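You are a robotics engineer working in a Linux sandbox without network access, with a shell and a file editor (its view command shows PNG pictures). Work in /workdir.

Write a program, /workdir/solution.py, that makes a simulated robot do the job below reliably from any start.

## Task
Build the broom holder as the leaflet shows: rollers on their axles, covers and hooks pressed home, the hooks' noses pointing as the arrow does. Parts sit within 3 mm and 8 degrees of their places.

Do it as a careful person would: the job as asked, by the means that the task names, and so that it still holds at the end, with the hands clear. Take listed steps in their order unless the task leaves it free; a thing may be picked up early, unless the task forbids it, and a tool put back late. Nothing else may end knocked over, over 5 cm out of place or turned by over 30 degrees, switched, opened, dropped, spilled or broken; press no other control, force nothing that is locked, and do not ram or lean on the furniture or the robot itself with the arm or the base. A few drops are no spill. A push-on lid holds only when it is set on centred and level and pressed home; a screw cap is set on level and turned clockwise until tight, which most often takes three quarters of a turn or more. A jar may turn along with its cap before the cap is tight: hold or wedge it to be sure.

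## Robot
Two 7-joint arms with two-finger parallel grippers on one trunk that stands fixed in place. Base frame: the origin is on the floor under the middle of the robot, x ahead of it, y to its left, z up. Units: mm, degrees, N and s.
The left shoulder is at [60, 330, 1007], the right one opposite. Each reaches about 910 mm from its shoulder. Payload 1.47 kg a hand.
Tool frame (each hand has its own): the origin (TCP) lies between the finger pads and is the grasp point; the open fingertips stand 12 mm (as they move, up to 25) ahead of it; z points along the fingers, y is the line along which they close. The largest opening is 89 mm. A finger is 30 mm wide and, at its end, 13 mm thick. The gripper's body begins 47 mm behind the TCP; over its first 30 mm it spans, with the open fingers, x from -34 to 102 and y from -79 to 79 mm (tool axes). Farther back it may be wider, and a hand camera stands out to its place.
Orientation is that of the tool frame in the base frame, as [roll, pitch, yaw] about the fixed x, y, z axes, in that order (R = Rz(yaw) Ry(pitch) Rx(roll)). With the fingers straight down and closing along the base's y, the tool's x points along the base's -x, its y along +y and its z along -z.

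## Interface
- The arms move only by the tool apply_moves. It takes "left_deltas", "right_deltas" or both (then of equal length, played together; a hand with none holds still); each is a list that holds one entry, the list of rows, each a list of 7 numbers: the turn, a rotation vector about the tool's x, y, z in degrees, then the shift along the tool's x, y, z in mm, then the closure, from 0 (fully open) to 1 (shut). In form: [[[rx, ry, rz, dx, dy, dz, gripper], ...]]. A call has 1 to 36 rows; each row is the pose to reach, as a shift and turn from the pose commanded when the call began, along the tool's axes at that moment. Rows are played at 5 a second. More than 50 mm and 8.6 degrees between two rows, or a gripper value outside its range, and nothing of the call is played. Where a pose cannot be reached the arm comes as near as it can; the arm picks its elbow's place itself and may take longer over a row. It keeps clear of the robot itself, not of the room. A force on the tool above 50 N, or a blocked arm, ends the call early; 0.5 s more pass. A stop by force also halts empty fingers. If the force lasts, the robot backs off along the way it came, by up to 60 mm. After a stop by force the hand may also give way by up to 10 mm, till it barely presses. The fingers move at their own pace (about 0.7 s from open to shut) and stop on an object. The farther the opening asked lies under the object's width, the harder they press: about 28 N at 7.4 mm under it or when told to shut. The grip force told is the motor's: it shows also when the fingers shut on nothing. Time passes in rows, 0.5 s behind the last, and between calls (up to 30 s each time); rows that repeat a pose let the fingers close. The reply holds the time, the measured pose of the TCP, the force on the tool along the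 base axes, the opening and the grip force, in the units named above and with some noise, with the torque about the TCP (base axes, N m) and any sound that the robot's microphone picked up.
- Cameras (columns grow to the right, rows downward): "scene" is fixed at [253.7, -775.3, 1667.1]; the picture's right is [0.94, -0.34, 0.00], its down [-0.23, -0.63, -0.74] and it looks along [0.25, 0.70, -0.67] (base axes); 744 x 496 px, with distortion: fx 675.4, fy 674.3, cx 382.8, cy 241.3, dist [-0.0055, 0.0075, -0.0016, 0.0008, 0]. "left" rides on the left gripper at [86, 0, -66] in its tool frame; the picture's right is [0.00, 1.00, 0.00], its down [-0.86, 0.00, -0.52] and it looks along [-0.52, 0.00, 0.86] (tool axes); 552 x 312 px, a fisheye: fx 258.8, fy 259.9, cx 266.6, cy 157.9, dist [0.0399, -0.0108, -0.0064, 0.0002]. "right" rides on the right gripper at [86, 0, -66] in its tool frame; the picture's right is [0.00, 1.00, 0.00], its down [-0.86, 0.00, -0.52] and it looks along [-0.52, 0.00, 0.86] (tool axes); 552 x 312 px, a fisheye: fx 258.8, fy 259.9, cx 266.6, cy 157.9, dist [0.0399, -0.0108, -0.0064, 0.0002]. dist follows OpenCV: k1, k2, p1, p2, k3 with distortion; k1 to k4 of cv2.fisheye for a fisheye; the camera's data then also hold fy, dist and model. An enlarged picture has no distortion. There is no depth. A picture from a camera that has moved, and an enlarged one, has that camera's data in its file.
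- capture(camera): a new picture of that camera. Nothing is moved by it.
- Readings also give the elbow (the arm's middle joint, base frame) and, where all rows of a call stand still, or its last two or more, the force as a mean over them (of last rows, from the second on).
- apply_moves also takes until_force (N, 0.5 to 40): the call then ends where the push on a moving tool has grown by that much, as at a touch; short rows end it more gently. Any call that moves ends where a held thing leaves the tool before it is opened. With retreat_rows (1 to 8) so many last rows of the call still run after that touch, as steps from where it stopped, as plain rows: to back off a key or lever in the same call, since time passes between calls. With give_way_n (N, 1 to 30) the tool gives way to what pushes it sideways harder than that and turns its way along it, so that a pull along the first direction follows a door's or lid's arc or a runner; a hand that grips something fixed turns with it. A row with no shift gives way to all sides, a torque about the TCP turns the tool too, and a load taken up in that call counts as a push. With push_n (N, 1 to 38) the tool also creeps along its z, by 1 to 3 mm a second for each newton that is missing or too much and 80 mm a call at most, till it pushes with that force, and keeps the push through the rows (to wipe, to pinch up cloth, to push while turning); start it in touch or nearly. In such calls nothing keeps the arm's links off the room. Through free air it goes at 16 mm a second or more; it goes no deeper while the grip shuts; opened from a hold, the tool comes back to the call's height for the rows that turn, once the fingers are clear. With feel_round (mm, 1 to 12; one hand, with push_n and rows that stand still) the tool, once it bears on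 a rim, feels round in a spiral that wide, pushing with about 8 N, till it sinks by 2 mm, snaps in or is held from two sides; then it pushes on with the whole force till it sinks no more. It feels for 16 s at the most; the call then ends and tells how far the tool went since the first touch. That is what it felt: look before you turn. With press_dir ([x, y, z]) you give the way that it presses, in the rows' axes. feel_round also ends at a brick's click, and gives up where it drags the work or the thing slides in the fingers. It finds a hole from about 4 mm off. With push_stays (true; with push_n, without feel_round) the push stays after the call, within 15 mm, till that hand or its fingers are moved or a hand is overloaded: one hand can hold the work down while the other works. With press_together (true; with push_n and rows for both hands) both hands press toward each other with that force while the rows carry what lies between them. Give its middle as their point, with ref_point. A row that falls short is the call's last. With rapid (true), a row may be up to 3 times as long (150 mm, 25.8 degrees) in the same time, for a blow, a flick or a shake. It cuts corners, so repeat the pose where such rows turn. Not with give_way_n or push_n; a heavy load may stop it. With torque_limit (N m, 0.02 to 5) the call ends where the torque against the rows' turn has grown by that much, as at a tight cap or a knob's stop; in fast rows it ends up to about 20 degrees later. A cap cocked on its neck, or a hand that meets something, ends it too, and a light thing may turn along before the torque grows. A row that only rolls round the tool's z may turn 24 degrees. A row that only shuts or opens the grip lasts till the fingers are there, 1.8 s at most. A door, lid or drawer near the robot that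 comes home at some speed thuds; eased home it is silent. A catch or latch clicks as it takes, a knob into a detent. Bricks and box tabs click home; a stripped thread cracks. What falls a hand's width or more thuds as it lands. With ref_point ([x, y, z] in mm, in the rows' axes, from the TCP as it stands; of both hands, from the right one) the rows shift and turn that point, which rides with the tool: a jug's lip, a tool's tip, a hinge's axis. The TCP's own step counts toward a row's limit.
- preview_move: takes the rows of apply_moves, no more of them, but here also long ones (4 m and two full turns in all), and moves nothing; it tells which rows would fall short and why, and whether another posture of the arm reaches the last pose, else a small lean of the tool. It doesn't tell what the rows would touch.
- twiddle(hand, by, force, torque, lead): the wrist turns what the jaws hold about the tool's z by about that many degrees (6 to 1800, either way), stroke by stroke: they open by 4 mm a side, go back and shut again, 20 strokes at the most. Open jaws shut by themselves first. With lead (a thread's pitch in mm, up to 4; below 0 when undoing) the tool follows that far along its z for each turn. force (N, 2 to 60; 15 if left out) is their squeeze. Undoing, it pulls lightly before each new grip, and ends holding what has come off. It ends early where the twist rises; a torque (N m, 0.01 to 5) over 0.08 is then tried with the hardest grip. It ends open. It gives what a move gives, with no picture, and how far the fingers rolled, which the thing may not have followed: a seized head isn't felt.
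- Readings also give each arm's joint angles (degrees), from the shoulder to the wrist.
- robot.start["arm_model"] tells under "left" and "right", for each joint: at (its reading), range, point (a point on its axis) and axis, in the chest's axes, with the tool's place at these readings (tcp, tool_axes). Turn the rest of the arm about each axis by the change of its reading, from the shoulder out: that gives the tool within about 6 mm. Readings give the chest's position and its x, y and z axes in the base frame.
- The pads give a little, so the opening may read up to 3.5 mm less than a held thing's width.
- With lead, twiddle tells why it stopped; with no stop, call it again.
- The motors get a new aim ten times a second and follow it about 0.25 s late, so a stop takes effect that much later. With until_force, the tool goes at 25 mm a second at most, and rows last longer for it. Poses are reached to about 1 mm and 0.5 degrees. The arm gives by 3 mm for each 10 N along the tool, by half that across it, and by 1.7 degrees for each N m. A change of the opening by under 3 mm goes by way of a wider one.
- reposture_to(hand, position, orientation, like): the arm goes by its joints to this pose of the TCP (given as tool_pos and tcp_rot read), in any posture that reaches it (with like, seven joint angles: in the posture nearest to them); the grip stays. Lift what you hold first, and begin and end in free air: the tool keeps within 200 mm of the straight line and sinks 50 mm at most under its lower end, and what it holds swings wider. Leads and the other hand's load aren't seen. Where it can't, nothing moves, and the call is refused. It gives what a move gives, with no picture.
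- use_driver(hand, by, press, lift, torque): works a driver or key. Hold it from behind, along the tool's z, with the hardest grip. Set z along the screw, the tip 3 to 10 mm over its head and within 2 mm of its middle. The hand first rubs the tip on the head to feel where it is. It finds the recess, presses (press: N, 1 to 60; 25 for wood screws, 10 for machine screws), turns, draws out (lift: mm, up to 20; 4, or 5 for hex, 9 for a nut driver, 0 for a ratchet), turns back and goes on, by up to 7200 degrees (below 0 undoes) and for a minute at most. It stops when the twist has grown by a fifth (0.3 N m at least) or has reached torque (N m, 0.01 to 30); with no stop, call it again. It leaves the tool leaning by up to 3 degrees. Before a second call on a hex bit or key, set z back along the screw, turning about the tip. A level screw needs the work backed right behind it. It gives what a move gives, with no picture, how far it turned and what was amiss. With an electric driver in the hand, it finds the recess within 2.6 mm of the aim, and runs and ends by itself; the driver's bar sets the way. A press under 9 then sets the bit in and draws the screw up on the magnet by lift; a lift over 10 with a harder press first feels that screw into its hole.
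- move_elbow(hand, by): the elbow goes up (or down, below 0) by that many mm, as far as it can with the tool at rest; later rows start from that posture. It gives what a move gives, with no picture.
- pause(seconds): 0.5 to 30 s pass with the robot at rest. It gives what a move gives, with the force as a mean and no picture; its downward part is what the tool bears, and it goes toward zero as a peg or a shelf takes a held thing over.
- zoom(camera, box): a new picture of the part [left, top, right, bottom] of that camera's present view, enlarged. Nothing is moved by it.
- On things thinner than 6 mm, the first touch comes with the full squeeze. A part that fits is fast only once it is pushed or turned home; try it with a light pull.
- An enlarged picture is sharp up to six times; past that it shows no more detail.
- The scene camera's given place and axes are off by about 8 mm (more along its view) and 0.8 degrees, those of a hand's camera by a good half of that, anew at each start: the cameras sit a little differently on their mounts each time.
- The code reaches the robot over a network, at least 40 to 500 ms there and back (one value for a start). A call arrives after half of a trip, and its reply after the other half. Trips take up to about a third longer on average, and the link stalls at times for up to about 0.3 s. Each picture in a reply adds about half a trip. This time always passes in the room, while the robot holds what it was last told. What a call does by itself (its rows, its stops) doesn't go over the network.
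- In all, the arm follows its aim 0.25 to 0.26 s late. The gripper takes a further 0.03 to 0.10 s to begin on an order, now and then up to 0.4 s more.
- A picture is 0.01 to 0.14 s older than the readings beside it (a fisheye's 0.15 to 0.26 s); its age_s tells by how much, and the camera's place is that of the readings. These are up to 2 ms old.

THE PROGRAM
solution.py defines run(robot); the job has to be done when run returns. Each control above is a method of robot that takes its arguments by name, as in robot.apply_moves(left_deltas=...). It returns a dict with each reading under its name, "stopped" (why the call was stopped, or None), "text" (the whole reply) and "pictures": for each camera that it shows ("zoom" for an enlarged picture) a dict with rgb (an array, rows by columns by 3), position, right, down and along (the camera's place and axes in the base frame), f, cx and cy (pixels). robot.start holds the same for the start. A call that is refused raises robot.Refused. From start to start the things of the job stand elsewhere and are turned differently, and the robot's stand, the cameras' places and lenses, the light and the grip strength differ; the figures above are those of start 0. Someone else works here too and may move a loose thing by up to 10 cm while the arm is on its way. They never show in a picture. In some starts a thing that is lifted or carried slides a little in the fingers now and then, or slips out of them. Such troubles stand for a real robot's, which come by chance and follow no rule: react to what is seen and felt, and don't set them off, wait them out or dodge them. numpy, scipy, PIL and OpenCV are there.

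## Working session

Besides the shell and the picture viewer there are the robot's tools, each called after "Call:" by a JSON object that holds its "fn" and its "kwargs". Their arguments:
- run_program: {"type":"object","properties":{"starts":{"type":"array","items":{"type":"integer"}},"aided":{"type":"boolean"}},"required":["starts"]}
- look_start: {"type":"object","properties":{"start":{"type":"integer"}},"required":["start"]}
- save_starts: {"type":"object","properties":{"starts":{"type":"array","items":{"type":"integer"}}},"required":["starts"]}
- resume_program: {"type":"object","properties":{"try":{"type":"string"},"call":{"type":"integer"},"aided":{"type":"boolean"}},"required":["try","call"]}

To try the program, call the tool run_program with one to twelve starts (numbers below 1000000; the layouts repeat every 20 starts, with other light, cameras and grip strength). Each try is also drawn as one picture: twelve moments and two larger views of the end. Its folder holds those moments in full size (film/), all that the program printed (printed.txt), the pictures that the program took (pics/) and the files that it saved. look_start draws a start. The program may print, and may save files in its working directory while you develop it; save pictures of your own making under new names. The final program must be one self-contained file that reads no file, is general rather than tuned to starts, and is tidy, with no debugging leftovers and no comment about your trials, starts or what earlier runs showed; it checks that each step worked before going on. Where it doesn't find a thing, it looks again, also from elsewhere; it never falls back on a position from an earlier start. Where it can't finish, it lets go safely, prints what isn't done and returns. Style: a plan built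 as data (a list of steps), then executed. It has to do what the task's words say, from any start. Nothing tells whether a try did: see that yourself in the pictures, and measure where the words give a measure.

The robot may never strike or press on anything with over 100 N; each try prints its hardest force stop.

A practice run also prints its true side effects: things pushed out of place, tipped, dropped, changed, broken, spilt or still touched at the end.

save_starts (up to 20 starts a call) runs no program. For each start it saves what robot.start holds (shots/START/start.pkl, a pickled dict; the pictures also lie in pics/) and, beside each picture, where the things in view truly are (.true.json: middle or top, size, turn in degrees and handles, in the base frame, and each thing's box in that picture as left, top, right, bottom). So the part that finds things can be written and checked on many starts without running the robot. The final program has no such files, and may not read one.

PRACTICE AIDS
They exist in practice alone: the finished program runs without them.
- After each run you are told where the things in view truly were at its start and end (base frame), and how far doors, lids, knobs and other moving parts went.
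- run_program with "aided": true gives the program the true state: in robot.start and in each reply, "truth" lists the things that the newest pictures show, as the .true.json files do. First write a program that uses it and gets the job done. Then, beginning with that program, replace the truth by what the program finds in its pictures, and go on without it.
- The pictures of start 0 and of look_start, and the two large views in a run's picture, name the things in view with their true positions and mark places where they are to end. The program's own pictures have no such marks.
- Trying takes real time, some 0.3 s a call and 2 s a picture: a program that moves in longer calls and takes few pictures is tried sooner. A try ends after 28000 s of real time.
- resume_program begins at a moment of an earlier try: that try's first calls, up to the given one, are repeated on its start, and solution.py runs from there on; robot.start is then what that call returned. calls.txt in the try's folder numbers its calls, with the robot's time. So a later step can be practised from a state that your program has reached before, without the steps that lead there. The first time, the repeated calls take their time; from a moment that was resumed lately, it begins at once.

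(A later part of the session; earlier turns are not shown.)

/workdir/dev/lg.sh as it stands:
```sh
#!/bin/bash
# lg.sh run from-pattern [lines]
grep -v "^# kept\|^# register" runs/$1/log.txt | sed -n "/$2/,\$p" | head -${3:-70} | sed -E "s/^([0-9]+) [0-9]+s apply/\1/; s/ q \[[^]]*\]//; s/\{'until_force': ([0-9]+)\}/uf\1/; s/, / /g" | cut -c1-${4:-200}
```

View /workdir/runs/014_start16/film.png

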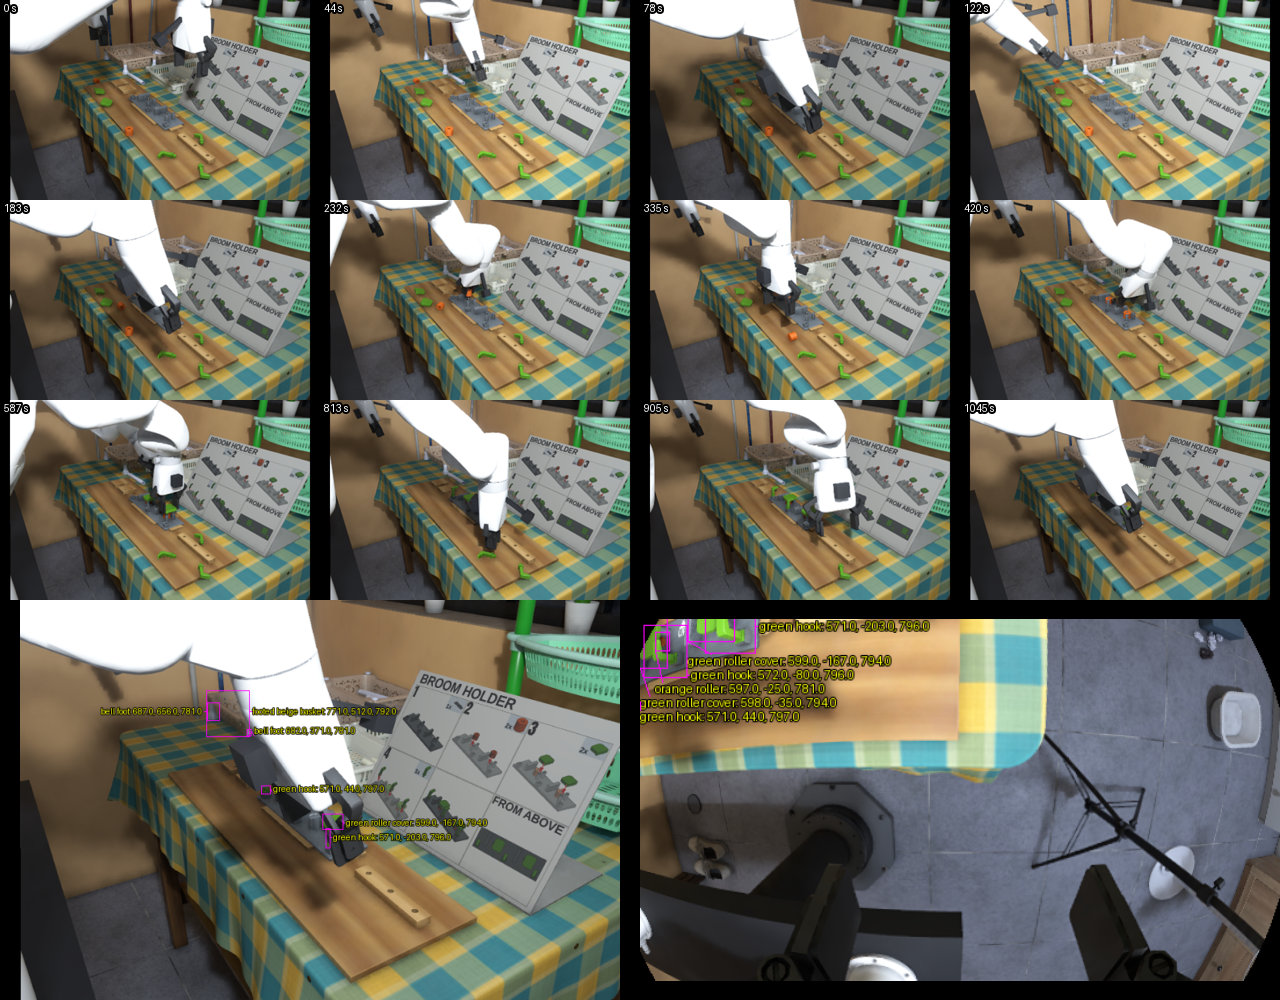

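```bash
cd /workdir; for r in 014_start4 014_start5 014_start16; do echo == $r; grep "^# \(rail\|route\|SETBACK\|=====\|pressed\|seat\|felt\|put_in\|gripped\|travel\)" runs/$r/log.txt | cut -c1-170 | head -90; done
```

```text
== 014_start4
# rail [639.7 -30.5 762.3   0.    0.    0.2] [ 0.2 -0.1 -0.1 -0.  -0.  -0.1]
# ===== the left roller on its axle
# route 3.5 l:14  seat lean 30/30 z 779
# gripped 27.0 26
# put_in [0.6 1.2 6.8]
# seat sup 0.96 miss 0.13 at [648.7  24.4 781.3] tilt 0 [ 1.2  1.4  0.1  0.1 -0.5 -0.3] | err [-0.3  0.4  0.3] true tilt 0
# ===== the right roller on its axle
# route 2.5 r:6  seat lean 30/30 z 779
# gripped 27.0 26
# put_in [-1.2  0.7  5.9]
# seat sup 0.90 miss 0.22 at [ 647.2 -108.2  780.6] tilt 1 [-0.8  0.7 -0.6 -0.5  0.1  2.6] | err [ 0.2 -0.2 -0.4] true tilt 0
# ===== the left cover pressed home
# route 4.3 l:128  seat lean 6/28 z 794
# gripped 42.2 41
# SETBACK the part is not in the fingers
# seat sup 0.00 miss 1.06 at [647.6  14.  795.8] tilt 0 [-0.  0.  1. -0. -0.  0.] | err [122.6 -93.   27.8] true tilt 17
# route 6.9 l:135  seat lean 25/28 z 794
# gripped 42.0 41
# put_in [-0.6 -0.1  3.8]
# seat sup 0.85 miss 0.18 at [648.2  13.1 801. ] tilt 3 [ 0.5 -0.9  6.   0.9 -3.1 -0.7] | err [ 0.2  0.1 -0. ] true tilt 4
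# pressed 1 [-1.6  1.4 -5.3] [9.3, -2.6, 22.9]
# seat sup 0.76 miss 0.29 at [647.   14.3 795.6] tilt 3 [-0.5  0.2  1.3 -2.3 -1.6  0.4] | err [-0.   0.3  0.6] true tilt 1
# ===== the right cover pressed home
# route 1.6 r:39  seat lean 5/12 z 794
# gripped 46.3 46
# put_in [ 0.1 -0.9  5.2]
# seat sup 0.91 miss 0.20 at [ 648.4 -118.3  800.7] tilt 0 [ 0.3 -0.4  5.8  0.4  0.1 -0.3] | err [ 0.4 -0.3  0.7] true tilt 0
# pressed 1 [-2.7 -1.1 -5.4] [-0.9, -1.1, 1.2]
# seat sup 0.92 miss 0.18 at [ 648.2 -118.3  795.1] tilt 0 [ 0.3 -0.4  0.4 -0.  -0.2  0.7] | err [ 0.2 -0.3  1.1] true tilt 0
# ===== the left hook pressed home
# route 4.9 l:83 HAND r:16 seat lean 3/28 z 772
# gripped 14.3 14
# gripped 12.4 12
# put_in [0.7 0.2 4.9]
# seat sup 0.87 miss 0.24 at [620.9  93.7 801.8] tilt 0 [ 0.6  0.1  5.2 -0.1 -0.1  0.7] | err [-0.1 -0.3 -0.2] true tilt 0
# pressed 1 [-3.2  2.8 -4.5] [-0.2, -0.2, 2.3]
# seat sup 0.82 miss 0.29 at [619.6  94.5 797. ] tilt 2 [-0.4  0.3  0.4 -1.5 -0.6  0.9] | err [-0.4  0.5  0. ] true tilt 2
# ===== the middle hook pressed home
# route 21.8 r:w14  FETCH lean 12
# gripped 14.6 14
# route 4.4 l:83 HAND r:15 seat lean 2/15 z 772
# gripped 14.0 14
# gripped 12.3 12
# put_in [0.9 0.6 4.4]
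# seat sup 0.83 miss 0.28 at [621.4 -29.7 801.9] tilt 1 [0.6 1.4 5.4 1.4 0.2 0.5] | err [ 0.4  0.3 -0.1] true tilt 1
# pressed 1 [-3.2 -1.8 -4.6] [-0.9, -0.9, 1.7]
# seat sup 0.79 miss 0.31 at [620.9 -30.6 797.1] tilt 2 [0.1 0.8 0.6 2.1 0.3 0.5] | err [-0.1  0.4  0.1] true tilt 3
# ===== the right hook pressed home
# route 22.5 r:w24  FETCH lean 0
# gripped 25.6 24
# SETBACK the part is not in the fingers
# seat sup 0.02 miss 0.07 at [ 620.9 -154.8  796.4] tilt 1 [-0.2  0.3 -0.1  1.  -0.1 -1. ] | err [71.9 -2.8 27.4] true tilt 92
# route 5.7 r:68 HAND l:6 seat lean 2/40 z 772
# gripped 13.8 14
# gripped 12.4 12
# put_in [1.  0.3 6.6]
# seat sup 0.72 miss 0.34 at [ 622.4 -153.4  803.1] tilt 1 [ 1.3  0.9  6.6  0.5 -0.1  3.9] | err [0.4 0.6 0.1] true tilt 0
# pressed 1 [-3.3 -2.4 -5.6] [-0.4, -0.4, 0.5]
# seat sup 0.89 miss 0.18 at [ 619.9 -154.8  797. ] tilt 3 [-0.9  0.8  0.4  2.8 -0.7  1.5] | err [-0.1  0.2  0. ] true tilt 3
== 014_start5
# rail [639.9 -80.4 762.1   0.    0.    0. ] [-0.2  0.1  0.2  0.   0.  -0.2]
# ===== the left roller on its axle
# route 2.7 r:2  seat lean 30/30 z 779
# gripped 26.6 26
# put_in [-0.2  0.4  7.7]
# seat sup 0.97 miss 0.10 at [647.7 -25.6 780.6] tilt 1 [-0.1  1.2 -0.5 -0.5 -0.9 -2.6] | err [-0.3  0.4 -0.4] true tilt 0
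# ===== the right roller on its axle
# route 2.9 r:1  seat lean 15/15 z 779
# gripped 26.7 26
# put_in [0.  0.5 6.7]
# seat sup 0.96 miss 0.14 at [ 648.  -157.4  780.4] tilt 0 [ 0.   1.5 -0.7  0.4  0.1  2.8] | err [-0.  -0.4 -0.6] true tilt 0
# ===== the left cover pressed home
# route 6.8 l:21  REST lean 5/17 z 770
# gripped 45.9 46
# route 4.5 r:92  seat lean 17/12 z 794
# gripped 40.8 41
# put_in [ 0.4 -0.   4.5]
# felt 1 [-1.2 -0.8 -0.5]
# seat sup 0.88 miss 0.24 at [646.8 -36.6 794.4] tilt 1 [-1.  -0.7 -0.3 -0.1 -1.5  0.5] | err [-0.2  0.4 -0.6] true tilt 1
# ===== the right cover pressed home
# route 1.2 r:7  seat lean 16/0 z 794
# gripped 46.2 46
# put_in [-0.3  0.3 12.1]
# felt 0 [-1.7 -1.6  5.5]
# seat sup 0.90 miss 0.21 at [ 647.5 -168.4  799.1] tilt 7 [-0.2 -0.3  3.3  6.  -4.3  0.8] | err [-0.5 -0.4  0.1] true tilt 7
# pressed 1 [-1.2 -0.7 -3. ] [-0.8, -0.4, 2.1]
# seat sup 0.87 miss 0.19 at [ 647.5 -168.   794.3] tilt 0 [-0.3 -0.1 -0.3 -0.1 -0.   1. ] | err [ 0.5 -0.   0.3] true tilt 0
# ===== the left hook pressed home
# route 22.1 r:w14  FETCH lean 12
# gripped 13.9 14
# route 4.7 l:83 HAND r:15 seat lean 2/15 z 772
# gripped 14.3 14
# gripped 12.4 12
# travel fell short left 173.44 None 74.2
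# put_in [1.4 0.4 8.7]
# felt 1 [ 0.4  0.5 -0.2]
# seat sup 0.91 miss 0.21 at [620.2  44.5 796.2] tilt 1 [-0.8  1.1 -0.3  0.3  0.4 -0.1] | err [-0.8 -0.5  0.2] true tilt 0
# ===== the middle hook pressed home
# route 21.8 r:w14  FETCH lean 12
# gripped 13.8 14
# route 5.3 l:83 HAND r:15 seat lean 1/15 z 772
# gripped 14.0 14
# gripped 12.3 12
# put_in [1.  0.3 4.8]
# felt 1 [ 0.2  0.9 -0.5]
# seat sup 0.87 miss 0.24 at [620.1 -78.8 795.8] tilt 1 [-1.   1.6 -0.6  0.6  0.6  1.9] | err [ 0.1  0.2 -0.2] true tilt 1
# ===== the right hook pressed home
# route 8.5 r:83 HAND l:6 seat lean 1/40 z 772
# gripped 14.0 14
# gripped 12.6 12
# put_in [ 0.2 -0.6  8.8]
# felt 1 [-0.  -0.5 -0.2]
# seat sup 0.88 miss 0.18 at [ 621.2 -204.5  795.7] tilt 1 [ 0.5 -0.4 -0.7  0.2 -0.6  2.9] | err [ 0.2  0.5 -0.3] true tilt 0
== 014_start16
# rail [589.8 -80.3 762.1   0.    0.    0. ] [ 0.3 -0.2 -0.6 -0.1 -0.  -0.2]
# ===== the left roller on its axle
# route 12.7 l:30  REST lean 8/0 z 774
# gripped 25.8 26
# route 14.3 r:30  REST lean 6/0 z 774
# gripped 25.6 26
# route 2.3 r:6  seat lean 30/30 z 779
# gripped 26.4 26
# put_in [0.5 0.5 7. ]
# seat sup 0.94 miss 0.17 at [598.3 -26.4 780.7] tilt 1 [ 0.5  0.5 -0.4  0.5 -0.2  2.5] | err [ 0.3  0.6 -0.3] true tilt 0
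# ===== the right roller on its axle
# route 12.4 r:30  REST lean 4/0 z 774
# gripped 24.9 26
# route 14.4 r:30  REST lean 4/0 z 774
# gripped 25.2 26
# route 15.4 r:29  REST lean 30/60 z 761
# gripped 24.7 26
# route 2.1 r:6  seat lean 30/30 z 779
# gripped 26.2 26
# put_in [ 0.1 -0.1  6.1]
# seat sup 0.97 miss 0.10 at [ 598.5 -159.1  780.8] tilt 0 [ 0.6 -0.3 -0.2 -0.1  0.  -1.2] | err [ 0.5 -0.1 -0.2] true tilt 0
# ===== the left cover pressed home
# route 1.6 r:1  seat lean 4/12 z 794
# gripped 46.0 46
# put_in [ 0.6 -0.7  5.3]
# felt 1 [ 0.8 -1.2 -1.7]
# seat sup 0.92 miss 0.18 at [597.9 -36.5 794.4] tilt 1 [-0.  -0.6 -0.4  0.8 -0.1 -0.7] | err [-0.1  0.5  0.4] true tilt 1
# ===== the right cover pressed home
# route None
# route 1.3 r:7  seat lean 17/0 z 794
# gripped 45.9 46
# put_in [ 0.4 -0.3  6.3]
# felt 1 [ 1.4  0.5 -0. ]
# seat sup 0.94 miss 0.17 at [ 599.  -167.2  794.8] tilt 0 [ 1.1  0.7  0.2  0.2 -0.3 -0.3] | err [-0.  -0.2  0.8] true tilt 0
# ===== the left hook pressed home
# route 22.1 r:w54  FETCH lean 0
# SETBACK the part is no longer where it was
# seat sup 0.00 miss 0.00 at [570.7  43.6 797.5] tilt 0 [-0.  0.  1. -0.  0. -0.] | err [-50.3 337.6  28.5] true tilt 92
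# route 9.7 r:93 HAND l:12 seat lean 3/28 z 772
# gripped 14.0 14
# gripped 12.7 12
# put_in [ 0.3 -0.9  6.1]
# felt 1 [ 3.7  0.4 -0. ]
# seat sup 0.91 miss 0.19 at [572.9  44.5 796. ] tilt 2 [ 1.2  1.2 -0.2  0.7  2.3 -0.4] | err [-0.1  0.5  0. ] true tilt 2
# ===== the middle hook pressed home
# route 5.8 r:68 HAND l:4 seat lean 1/15 z 772
# gripped 14.0 14
# gripped 12.3 12
# put_in [ 0.7 -1.   5.4]
# felt 1 [ 1.9 -0.9 -0.1]
# seat sup 0.92 miss 0.16 at [571.8 -81.2 796.1] tilt 2 [ 0.2 -0.8 -0.1  0.   2.  -0.2] | err [-0.2 -0.2  0.1] true tilt 2
# ===== the right hook pressed home
# route 7.7 r:78 HAND l:13 seat lean 3/40 z 772
# gripped 13.9 14
# gripped 12.1 12
# put_in [0.4 0.1 5.2]
# felt 1 [ 0.1  0.9 -0.8]
# travel fell short left 497.8 stopped in row 10 (right hand): the force on the tool passed its limit at 62 N (the readings are from after the stop) (hand on the other ar
# SETBACK reposture_to is refused: it found no way there; nothing moved
# travel fell short left 463.95 stopped in row 2 (left hand): the force on the tool passed its limit at 70 N (the readings are from after the stop) (hand on the other arm
# SETBACK reposture_to is refused: it found no way there; nothing moved
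# travel fell short left 441.27 stopped in row 3 (right hand): the force on the tool passed its limit at 71 N (the readings are from after the stop) (hand on the other ar
# SETBACK reposture_to is refused: it found no way there; nothing moved
# travel fell short left 422.9 stopped in row 2 (right hand): the force on the tool passed its limit at 72 N (the readings are from after the stop) (hand on the other arm
# SETBACK reposture_to is refused: it found no way there; nothing moved
# travel fell short left 417.32 stopped in row 2 (right hand): the force on the tool passed its limit at 69 N (the readings are from after the stop) (hand on the other ar
# travel fell short right 529.91 stopped in row 4 (right hand): the force on the tool passed its limit at 50 N (the readings are from after the stop) (hand on the other a
# seat sup 0.88 miss 0.23 at [ 571.5 -203.3  796.3] tilt 1 [ 0.9  0.7 -0.1 -0.3 -0.6  1.9] | err [ 0.5 -0.3  0.3] true tilt 0
```

```bash
cd /workdir; dev/lg.sh 014_start4 "===== the left cover" 24 230; echo ......; dev/lg.sh 014_start4 "===== the right hook" 24 230; echo ......; dev/lg.sh 014_start16 "===== the right cover" 14 230; echo ....; dev/lg.sh 014_start16 "===== the left hook" 14 230; echo; grep -B3 -A3 "fell short" runs/014_start5/log.txt | cut -c1-330
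```

```text
# ===== the left cover pressed home
124 r 15  p [388.1 -448.9 983.9] F [0.7 0.1 -0.4] w 88.4
125 l 12  p [649.7 254.2 886.1] F [0.9 -0.3 0.2] w 88.4
127 l 12  p [607.9 315.3 887.0] F [-0.1 0.9 -0.2] w 88.4
129 l 20  p [595.5 212.7 884.5] F [-1.0 -0.4 0.5] w 88.4
# examine cover [684.4 253.1 777.4] sup 0.85 miss 0.27 at [683.7 253.  773.6] tilt 24 | err [0.7 0.  0.6] true tilt 24
# route 4.3 l:128  seat lean 6/28 z 794
131 l 11  p [689.3 255.1 838.9] F [0.1 -0.9 0.1] w 52.4
# take sup 0.92 miss 0.17 at [683.4 252.9 773.4] tilt 24 moved 0.4
133 l 4  p [690.4 255.0 821.6] F [0.2 0.3 -0.7] w 52.4
134 l 3  p [690.2 254.1 822.8] F [0.6 0.2 -0.2] w 52.4
135 l 8 uf6 p [688.2 253.8 797.1] F [-0.2 0.0 -0.3] w 52.4
136 l 3 uf6 p [690.0 253.4 797.2] F [-0.6 0.6 -0.4] w 52.4
137 l 5  p [690.6 253.6 797.8] F [0.6 -0.1 2.7] w 42.2
# gripped 42.2 41
138 l 4  p [689.3 253.9 827.5] F [0.1 -0.3 0.2] w 42.2
139 l 11  p [654.9 41.0 859.5] F [-1.2 -2.0 -1.5] w 0.1 stopped in row 9 (left hand): the held thing left the tool; the commanded pose is now the measured one
# SETBACK the part is not in the fingers
140 l 6  p [648.5 39.0 908.7] F [0.1 -0.4 0.4] w 0.1
141 l 16  p [389.0 449.2 984.3] F [-0.2 0.5 0.2] w 88.8
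142 l 19  p [583.4 -85.1 885.1] F [-0.5 0.1 0.1] w 88.8
144 l 8  p [611.7 109.0 901.3] F [-0.5 -0.3 -0.1] w 88.8
146 l 9  p [518.2 45.0 854.7] F [0.3 0.2 -0.2] w 88.8
# seat sup 0.00 miss 1.06 at [647.6  14.  795.8] tilt 0 [-0.  0.  1. -0. -0.  0.] | err [122.6 -93.   27.8] true tilt 17
......
# ===== the right hook pressed home
400 r 8  p [563.4 -313.9 878.7] F [0.1 -0.2 0.2] w 89.1
402 r 11  p [651.0 -438.1 876.2] F [-0.1 0.2 0.0] w 89.1
404 r 19  p [496.9 -401.5 880.4] F [-0.2 -0.5 0.1] w 89.1
# examine hook [ 582.9 -354.7  770.5] sup 0.88 miss 0.23 at [ 583.6 -360.8  769.5] tilt 92 | err [-0.4  0.2  0.5] true tilt 92
# route 22.5 r:w24  FETCH lean 0
406 r 7  p [576.2 -353.4 834.6] F [-0.8 -0.2 -0.3] w 30.8
# take sup 0.95 miss 0.15 at [ 583.9 -361.1  769.3] tilt 92 moved 0.46
408 r 4  p [577.3 -356.4 817.1] F [-0.3 -0.2 0.2] w 30.8
409 r 3  p [575.7 -354.3 818.2] F [-1.1 0.1 -0.2] w 30.8
410 r 8 uf6 p [576.8 -353.4 791.1] F [-0.3 0.4 -0.3] w 30.8
411 r 3 uf6 p [576.1 -354.5 791.7] F [-0.4 -0.2 0.4] w 30.8
412 r 5  p [576.2 -354.6 791.8] F [0.4 -0.3 0.4] w 25.6
# gripped 25.6 24
413 r 4  p [575.6 -355.5 821.8] F [0.6 -0.3 -0.3] w 25.6
414 r 14  p [534.4 -123.2 828.2] F [0.5 -0.2 -1.2] w 0.0 stopped in row 14 (right hand): the held thing left the tool; the commanded pose is now the measured one
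# SETBACK the part is not in the fingers
415 r 6  p [534.0 -122.0 878.9] F [0.9 0.4 0.7] w 0.0
416 r 13  p [390.0 -450.4 987.1] F [-0.2 -0.2 -0.6] w 89.0
417 r 15  p [607.8 -54.7 900.7] F [-0.2 0.3 0.2] w 89.0
419 r 8  p [562.6 -240.7 901.5] F [0.3 0.1 -0.3] w 89.0
421 r 19  p [522.0 -182.4 903.7] F [-0.6 -0.2 -0.7] w 89.0
# seat sup 0.02 miss 0.07 at [ 620.9 -154.8  796.4] tilt 1 [-0.2  0.3 -0.1  1.  -0.1 -1. ] | err [71.9 -2.8 27.4] true tilt 92
423 r 18  p [392.3 -119.6 1034.3] F [0.8 0.7 -0.1] w 89.0
......
# ===== the right cover pressed home
249 r 8  p [632.6 -219.4 877.6] F [-0.3 0.7 -0.8] w 88.7
251 r 8  p [534.4 -386.7 877.4] F [0.4 -0.5 0.0] w 88.7
253 r 19  p [517.8 -319.3 882.9] F [0.4 0.8 0.0] w 88.7
# examine cover [ 619.  -319.8  769.9] sup 0.30 miss 0.41 at [ 608.6 -311.8  777.3] tilt 46 | err [  10.6 -274.8  -16.7] true tilt 1
255 r 5  p [617.3 -319.1 910.3] F [-0.4 -0.1 -1.2] w 88.7
257 r 11  p [640.6 -420.6 869.7] F [-1.1 -0.1 0.4] w 88.7
# examine cover [ 617.8 -322.1  770.5] sup 0.30 miss 0.52 at [ 606.3 -318.6  775.6] tilt 47 | err [   8.3 -281.6  -18.4] true tilt 1
# route None
259 r 10  p [392.4 -449.8 988.4] F [1.1 -0.5 -1.0] w 88.7
260 l 14  p [409.4 62.6 908.9] F [0.3 0.3 0.1] w 88.2
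262 l 11  p [368.3 12.3 884.6] F [-0.1 0.3 0.4] w 88.2
264 l 16  p [411.5 145.1 885.1] F [-1.0 0.7 -0.3] w 88.2
# examine cover [454.5  61.9 775.8] sup 0.93 miss 0.16 at [456.4  61.6 768.3] tilt 17 | err [ 0.4 -0.4  0.3] true tilt 17
....
# ===== the left hook pressed home
292 r 9  p [619.5 -363.9 875.0] F [0.0 0.0 -1.1] w 88.9
294 r 11  p [634.4 -218.7 872.5] F [-1.1 -0.3 -1.2] w 88.9
296 r 19  p [521.5 -359.1 871.4] F [-0.2 -0.3 0.2] w 88.9
# examine hook [ 618.9 -319.3  769.9] sup 0.81 miss 0.32 at [ 611.9 -322.8  769.1] tilt 92 | err [-0.1  0.2  0.1] true tilt 92
# route 22.1 r:w54  FETCH lean 0
298 r 15  p [610.8 -321.3 830.2] F [-0.5 -0.3 -0.7] w 60.7
# take sup 0.03 miss 0.84 at [ 612.  -322.7  769. ] tilt 92 moved 0.21
# SETBACK the part is no longer where it was
300 r 6  p [610.3 -320.6 879.2] F [-1.1 -0.4 -0.3] w 60.7
301 r 10  p [391.0 -449.6 990.2] F [0.6 -0.8 -0.1] w 88.7
302 l 15  p [532.7 45.5 902.5] F [-0.5 0.1 -0.1] w 88.2
304 l 16  p [467.1 39.9 908.4] F [-0.4 0.4 -0.2] w 88.2
305 640s move_ l 0 {'hand': 'left' 'by': 200} p [467.0 39.8 908.6] F [-0.6 -0.1 0.5] w 88.2 left hand out of reach approached as far as the arm can: row 1

277 663s apply l 13  p [382.0, 84.2, 940.9] F [-0.8, 0.2, -0.4] w 88.5 q [-26, -61, 82, 144, 8, 42, 80]
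278 664s move_ l 0 {'hand': 'left', 'by': 200} p [382.1, 83.9, 941.3] F [1.2, -0.5, 0.3] w 88.5 q [-5, -15, 65, 141, -50, 60, 123] left hand out of reach, approached as far as the arm can: row 1
280 669s apply l 21  p [605.0, 358.6, 1117.1] F [-0.6, -0.4, 0.1] w 88.5 q [-2, 42, -15, 31, 18, 123, 26] left hand out of reach, approached as far as the arm can: row 14 (row 14: the arm is stretched; short by 19.0 mm and 4.0 degrees)
# travel fell short left 173.44 None 74.2
# load 2 sup 0.77 miss 0.29 at [619.9  42.  818.5] tilt 1 change [-0.5  0.8  0.4 -1.1  0.4  0.1] | err [-0.1 -1.  -0.5] true tilt 1
# kept 27
281 670s apply r 3  p [617.2, 43.2, 845.6] F [-0.2, -0.4, 1.0] w 12.4 q [36, 38, 0, 88, -10, 42, 42]
```

```bash
cd /workdir; dev/lg.sh 014_start16 "===== the left roller" 175 200 | grep -v "^[0-9]* [lr] [0-9]*  p"
```

```text
# ===== the left roller on its axle
48 109s move_ l 0 {'hand': 'left' 'by': 200} p [351.7 139.3 1034.7] F [-0.8 0.2 1.0] w 88.9 left hand out of reach approached as far as the arm can: row 1
51 111s move_ l 0 {'hand': 'left' 'by': 200} p [353.2 300.8 1033.8] F [-0.2 1.0 -0.7] w 88.9 left hand out of reach approached as far as the arm can: row 1
54 115s move_ l 0 {'hand': 'left' 'by': 200} p [389.3 449.3 986.4] F [-0.3 0.5 0.2] w 88.9 left hand out of reach approached as far as the arm can: row 1
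56 118s move_ r 0 {'hand': 'right' 'by': 200} p [352.7 -159.2 1032.9] F [0.0 -0.3 0.2] w 89.0 right hand out of reach approached as far as the arm can: row 1
59 120s move_ r 0 {'hand': 'right' 'by': 200} p [350.8 -318.9 1032.8] F [0.2 -0.3 -0.3] w 89.0 right hand out of reach approached as far as the arm can: row 1
62 123s move_ r 0 {'hand': 'right' 'by': 200} p [354.9 -480.5 1035.4] F [1.3 0.5 0.7] w 89.0 right hand out of reach approached as far as the arm can: row 1
# survey [('green' [(-133.0 143.0 46) (-121.0 260.0 48) (-106.0 -254.0 16) (-67.0 -362.0 26) (24.0 -239.0 38)]) ('orange' [(-147.0 -91.0 26) (-86.0 397.0 25)])]
# examine roller [506.4 319.2 765.2] sup 0.93 miss 0.17 at [505.7 318.9 762.2] tilt 89 | err [-0.3 -0.1  0.2] true tilt 90
# route 12.7 l:30  REST lean 8/0 z 774
# take sup 0.98 miss 0.08 at [505.7 319.  762.2] tilt 89 moved 0.15
74 l 8 uf6 p [508.0 319.2 781.6] F [0.0 0.0 0.0] w 38.5
# gripped 25.8 26
78 l 16 uf3 p [489.8 -1.4 794.0] F [0.6 -0.1 -0.3] w 25.8 stopped in row 13 (left hand): the force on the tool changed by as much as was asked; the commanded pose now lies on the row's line as far alo
# examine roller [491.1  -1.2 775.9] sup 0.92 miss 0.19 at [491.1  -1.6 774.4] tilt 90 | err [0.1 0.4 0.4] true tilt 90
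# route 14.3 r:30  REST lean 6/0 z 774
# take sup 0.97 miss 0.10 at [491.4  -1.9 774.5] tilt 90 moved 0.47
91 r 8 uf6 p [489.7 -3.7 795.3] F [-0.3 0.3 1.5] w 37.9
92 r 3 uf6 p [489.4 -1.6 793.8] F [-0.1 -0.3 -0.1] w 37.9
# gripped 25.6 26
96 r 17 uf3 p [490.2 -0.0 794.6] F [-0.8 0.0 -0.4] w 25.6 stopped in row 14 (right hand): the force on the tool changed by as much as was asked; the commanded pose now lies on the row's line as far al
# examine roller [ 444.9 -169.   772.7] sup 0.94 miss 0.16 at [ 443.2 -172.7  773.3] tilt 1 | err [0.2 0.3 0.3] true tilt 0
# route 2.3 r:6  seat lean 30/30 z 779
# take sup 0.97 miss 0.09 at [ 443.2 -173.   773. ] tilt 1 moved 0.38
108 r 8 uf6 p [445.6 -173.6 793.0] F [-0.1 -0.4 0.3] w 38.0
109 r 3 uf6 p [446.1 -173.7 794.8] F [-0.2 -0.3 -0.1] w 38.0
# gripped 26.4 26
# load 3 sup 0.90 miss 0.20 at [597.7 -26.5 816.3] tilt 1 change [-0.5  0.1 -0.2  0.9  0.9 -0.7] | err [-0.3  0.5  0.3] true tilt 0
120 r 10 uf6 p [598.9 -30.1 809.1] F [0.3 -0.8 -0.1] w 26.4
# put_in [0.5 0.5 7. ]
# seat sup 0.94 miss 0.17 at [598.3 -26.4 780.7] tilt 1 [ 0.5  0.5 -0.4  0.5 -0.2  2.5] | err [ 0.3  0.6 -0.3] true tilt 0
# ===== the right roller on its axle
# examine roller [489.1   1.1 776.4] sup 0.87 miss 0.24 at [489.2   1.1 774.3] tilt 89 | err [0.2 0.1 0.3] true tilt 90
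# route 12.4 r:30  REST lean 4/0 z 774
# take sup 0.97 miss 0.11 at [489.2   0.8 774.3] tilt 89 moved 0.37
139 r 8 uf6 p [490.5 0.9 793.8] F [-0.1 0.3 0.2] w 37.3
# gripped 24.9 26
143 r 17 uf3 p [491.4 -239.8 793.7] F [0.4 -0.6 0.9] w 24.9 stopped in row 14 (right hand): the force on the tool changed by as much as was asked; the commanded pose now lies on the row's line as far 
# examine roller [ 490.9 -235.6  774.8] sup 0.85 miss 0.20 at [ 491.  -239.7  773.9] tilt 90 | err [-0.   0.3 -0.1] true tilt 90
# route 14.4 r:30  REST lean 4/0 z 774
# take sup 0.93 miss 0.09 at [ 490.3 -239.7  774.2] tilt 90 moved 0.75
156 r 8 uf6 p [489.7 -241.1 794.8] F [0.2 -0.2 -0.4] w 37.9
# gripped 25.2 26
160 r 17 uf3 p [489.1 -240.9 795.0] F [0.4 -0.8 0.4] w 25.2 stopped in row 14 (right hand): the force on the tool changed by as much as was asked; the commanded pose now lies on the row's line as far 
# examine roller [ 490.3 -236.5  775.1] sup 0.84 miss 0.18 at [ 490.4 -241.   774.5] tilt 90 | err [ 0.4 -0.   0.5] true tilt 90
# route 15.4 r:29  REST lean 30/60 z 761
# take sup 0.99 miss 0.07 at [ 490.3 -240.9  774.4] tilt 90 moved 0.18
172 r 8 uf6 p [506.9 -240.7 793.7] F [0.5 -1.6 0.7] w 38.3
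173 r 3 uf6 p [508.5 -239.9 794.1] F [0.1 -0.1 0.0] w 38.3
# gripped 24.7 26
177 r 16 uf3 p [485.0 -141.6 790.9] F [-0.4 0.4 0.7] w 24.7 stopped in row 13 (right hand): the force on the tool changed by as much as was asked; the commanded pose now lies on the row's line as far 
# examine roller [ 490.5 -156.7  771.8] sup 0.87 miss 0.18 at [ 490.1 -160.2  773.3] tilt 0 | err [ 0.1 -0.2  0.3] true tilt 0
# route 2.1 r:6  seat lean 30/30 z 779
# take sup 0.76 miss 0.15 at [ 490.3 -160.2  773. ] tilt 0 moved 0.35
189 r 8 uf6 p [492.1 -157.4 795.0] F [0.1 0.0 0.2] w 37.6
190 r 3 uf6 p [491.5 -158.2 794.1] F [0.0 0.4 0.3] w 37.6
# gripped 26.2 26
196 388s move_ l 0 {'hand': 'left' 'by': 200} p [551.3 -49.4 892.3] F [-1.0 0.2 0.4] w 88.2 left hand out of reach approached as far as the arm can: row 1
# load 3 sup 0.87 miss 0.25 at [ 596.3 -156.9  816.5] tilt 2 change [-0.9  0.1  0.2  1.4  1.  -1.1] | err [ 0.3  0.1 -0.5] true tilt 0
201 r 10 uf6 p [598.8 -162.4 807.8] F [-0.4 0.2 1.3] w 26.2
# put_in [ 0.1 -0.1  6.1]
205 402s move_ l 0 {'hand': 'left' 'by': 200} p [391.2 449.9 984.0] F [-0.2 -0.4 -1.1] w 88.2 left hand out of reach approached as far as the arm can: row 1
206 405s repos l 0 {'hand': 'left' 'position': [390.0 450.1 986.8] 'like': [0 -30 0 140 0 55 0] 'orientation': [180.0 -14.999999999999996 0.0]} p [390.4 450.2 986.5] F [-0.3 -1.1 0.5] w 88.2
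# seat sup 0.97 miss 0.10 at [ 598.5 -159.1  780.8] tilt 0 [ 0.6 -0.3 -0.2 -0.1  0.  -1.2] | err [ 0.5 -0.1 -0.2] true tilt 0
# ===== the left cover pressed home
214 418s move_ r 0 {'hand': 'right' 'by': 200} p [390.6 -450.9 987.3] F [-0.5 0.4 0.0] w 88.8 right hand out of reach approached as far as the arm can: row 1
# examine cover [474.8 182.1 773.3] sup 0.92 miss 0.17 at [469.9 179.8 768.1] tilt 16 | err [-0.1 -0.2  0.1] true tilt 17
# route 1.6 r:1  seat lean 4/12 z 794
# take sup 0.93 miss 0.14 at [470.1 179.3 768. ] tilt 16 moved 0.66
227 r 8 uf6 p [470.7 178.7 791.4] F [-0.6 0.0 -1.0] w 57.6
```

```bash
cd /workdir; grep -h "" runs/01[0-2]*/printed.txt | sort | uniq -c; grep -c "left the tool" runs/0*/log.txt | grep -v ":0"; grep -h -A1 "^# take sup 0.03" runs/014_start16/log.txt; grep -h -B3 "^# take sup 0.03" runs/014_start16/log.txt | grep kept; ls runs/014_start16/k0[23]*jpg
```

```text
      4 finding the rail: the right hand does not get through
      1 finding the rail: the two cameras disagree
      1 not done: the left cover pressed home
      1 not done: the left hook pressed home
      1 not done: the left roller on its axle
      2 not done: the middle hook pressed home
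      1 not done: the right cover pressed home
      2 not done: the right hook pressed home
      2 not done: the right roller on its axle
      1 the left cover pressed home: the fingers do not close on the part as they should
      1 the left cover pressed home: the part does not sit as it should
      1 the left roller on its axle: the part does not sit as it should
      1 the left roller on its axle: the part is no longer where it was
      2 the middle hook pressed home: the part is not in the fingers
      2 the middle hook pressed home: the part is not seen well in the fingers
      1 the right cover pressed home: the fingers do not close on the part as they should
      1 the right cover pressed home: the part is no longer where it was
      1 the right hook pressed home: no hook is found that can be picked
      1 the right hook pressed home: the part does not sit as it should
      1 the right hook pressed home: the part is not on its seat
      4 the right roller on its axle: the part does not come to lie well
      1 the right roller on its axle: the part does not sit as it should
      2 the right roller on its axle: the part is no longer where it was
runs/010_start18/log.txt:1
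runs/012_start4/log.txt:1
runs/014_start4/log.txt:2
runs/014_start5/log.txt:1
# take sup 0.03 miss 0.84 at [ 612.  -322.7  769. ] tilt 92 moved 0.21
# kept 30
# kept 29
runs/014_start16/k020_take.jpg
runs/014_start16/k021_load.jpg
runs/014_start16/k022_seat.jpg
runs/014_start16/k023_examine.jpg
runs/014_start16/k024_examine.jpg
runs/014_start16/k025_examine.jpg
runs/014_start16/k026_take.jpg
runs/014_start16/k027_load.jpg
runs/014_start16/k028_seat.jpg
runs/014_start16/k029_examine.jpg
runs/014_start16/k030_take.jpg
runs/014_start16/k031_seat.jpg
runs/014_start16/k032_examine.jpg
runs/014_start16/k033_take.jpg
runs/014_start16/k034_load.jpg
runs/014_start16/k035_take.jpg
runs/014_start16/k036_load.jpg
runs/014_start16/k037_seat.jpg
runs/014_start16/k038_examine.jpg
runs/014_start16/k039_take.jpg
```

```bash
cd /workdir; grep -B8 -A3 "left the tool" runs/012_start4/log.txt runs/014_start5/log.txt | cut -c1-260; python - <<'E'
import cv2,numpy as np
a=cv2.imread('runs/014_start16/k029_examine.jpg'); b=cv2.imread('runs/014_start16/k030_take.jpg')
cv2.imwrite('/tmp/a.png',np.hstack([a,b]))
E
```

```text
runs/012_start4/log.txt-# take sup 0.96 miss 0.14 at [ 672.  -335.2  768.9] tilt 91 moved 0.23
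runs/012_start4/log.txt-# kept 30
runs/012_start4/log.txt-287 588s apply r 4  p [662.3, -336.9, 817.9] F [-0.3, 0.1, 0.0] w 25.4 q [19, 30, -20, 108, 3, 32, 35]
runs/012_start4/log.txt-288 589s apply r 8 {'until_force': 6} p [662.2, -338.8, 792.0] F [-0.1, 0.4, 0.2] w 25.4 q [18, 33, -18, 108, 4, 29, 35]
runs/012_start4/log.txt-289 590s apply r 3 {'until_force': 6} p [662.9, -337.1, 791.8] F [0.4, 0.2, 0.3] w 25.4 q [18, 34, -18, 107, 4, 30, 35]
runs/012_start4/log.txt-290 591s apply r 5  p [662.9, -337.1, 791.9] F [0.0, 0.5, 0.7] w 14.2 q [18, 34, -18, 107, 4, 30, 35]
runs/012_start4/log.txt-# gripped 14.2 14
runs/012_start4/log.txt-291 593s apply r 4  p [660.4, -336.0, 824.8] F [-1.3, 0.2, 0.3] w 14.2 q [19, 30, -20, 107, 2, 34, 35]
runs/012_start4/log.txt:292 595s apply r 15  p [558.3, -21.6, 827.6] F [-2.4, 2.5, -0.2] w 0.2 q [42, 26, -9, 109, -7, 36, 45] stopped in row 12 (right hand): the held thing left the tool; the commanded pose is now the measured one
runs/012_start4/log.txt-# SETBACK the part is not in the fingers
runs/012_start4/log.txt-293 595s apply r 6  p [556.7, -27.0, 876.5] F [-0.5, -0.3, 0.5] w 0.2 q [42, 21, -9, 108, -8, 42, 45]
runs/012_start4/log.txt-294 597s apply r 15  p [389.3, -448.8, 987.0] F [0.0, 0.9, -0.4] w 88.9 q [17, -44, -34, 148, -24, 56, -1]
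--
runs/014_start5/log.txt-137 308s apply l 4  p [577.4, 250.7, 825.8] F [0.0, 0.5, 1.0] w 58.1 q [-10, 19, 20, 120, -12, 37, -59]
runs/014_start5/log.txt-138 309s apply l 3  p [578.8, 252.4, 825.7] F [0.4, -0.9, -1.2] w 58.1 q [-11, 19, 20, 120, -11, 38, -60]
runs/014_start5/log.txt-139 311s apply l 8 {'until_force': 6} p [582.1, 252.8, 799.3] F [1.0, 0.0, 0.0] w 58.1 q [-9, 23, 18, 120, -14, 34, -58]
runs/014_start5/log.txt-140 311s apply l 3 {'until_force': 6} p [580.8, 252.5, 800.3] F [0.3, -0.7, -0.3] w 58.1 q [-9, 23, 18, 120, -14, 34, -58]
runs/014_start5/log.txt-141 313s apply l 5  p [580.8, 252.5, 800.2] F [-0.3, 0.8, -0.4] w 45.9 q [-9, 23, 18, 120, -14, 34, -58]
runs/014_start5/log.txt-# gripped 45.9 46
runs/014_start5/log.txt-142 315s apply l 4  p [580.6, 251.8, 830.9] F [-0.6, 0.3, -0.2] w 45.9 q [-10, 19, 20, 119, -12, 38, -59]
runs/014_start5/log.txt-143 318s apply l 14  p [536.7, -0.5, 831.2] F [0.0, 0.5, 0.7] w 45.9 q [21, 42, 14, 79, 0, 74, 33]
runs/014_start5/log.txt:144 320s apply l 17 {'until_force': 3} p [536.2, 0.0, 805.3] F [-0.3, -0.6, 0.0] w 0.0 q [22, 44, 14, 81, 0, 71, 33] stopped in row 11 (left hand): the held thing left the tool; the commanded pose is now the measured one
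runs/014_start5/log.txt-145 321s apply l 5  p [536.3, -0.1, 805.4] F [-0.5, -0.2, 0.5] w 12.0 q [22, 44, 14, 81, 0, 71, 33]
runs/014_start5/log.txt-146 322s apply l 5  p [536.8, -0.3, 845.7] F [-0.1, -0.6, 0.4] w 12.0 q [22, 41, 14, 78, 0, 76, 33]
runs/014_start5/log.txt-147 325s apply l 6  p [611.4, 109.0, 896.1] F [-0.7, 0.3, -0.9] w 88.6 q [15, 28, 8, 92, -4, 61, 33]
```

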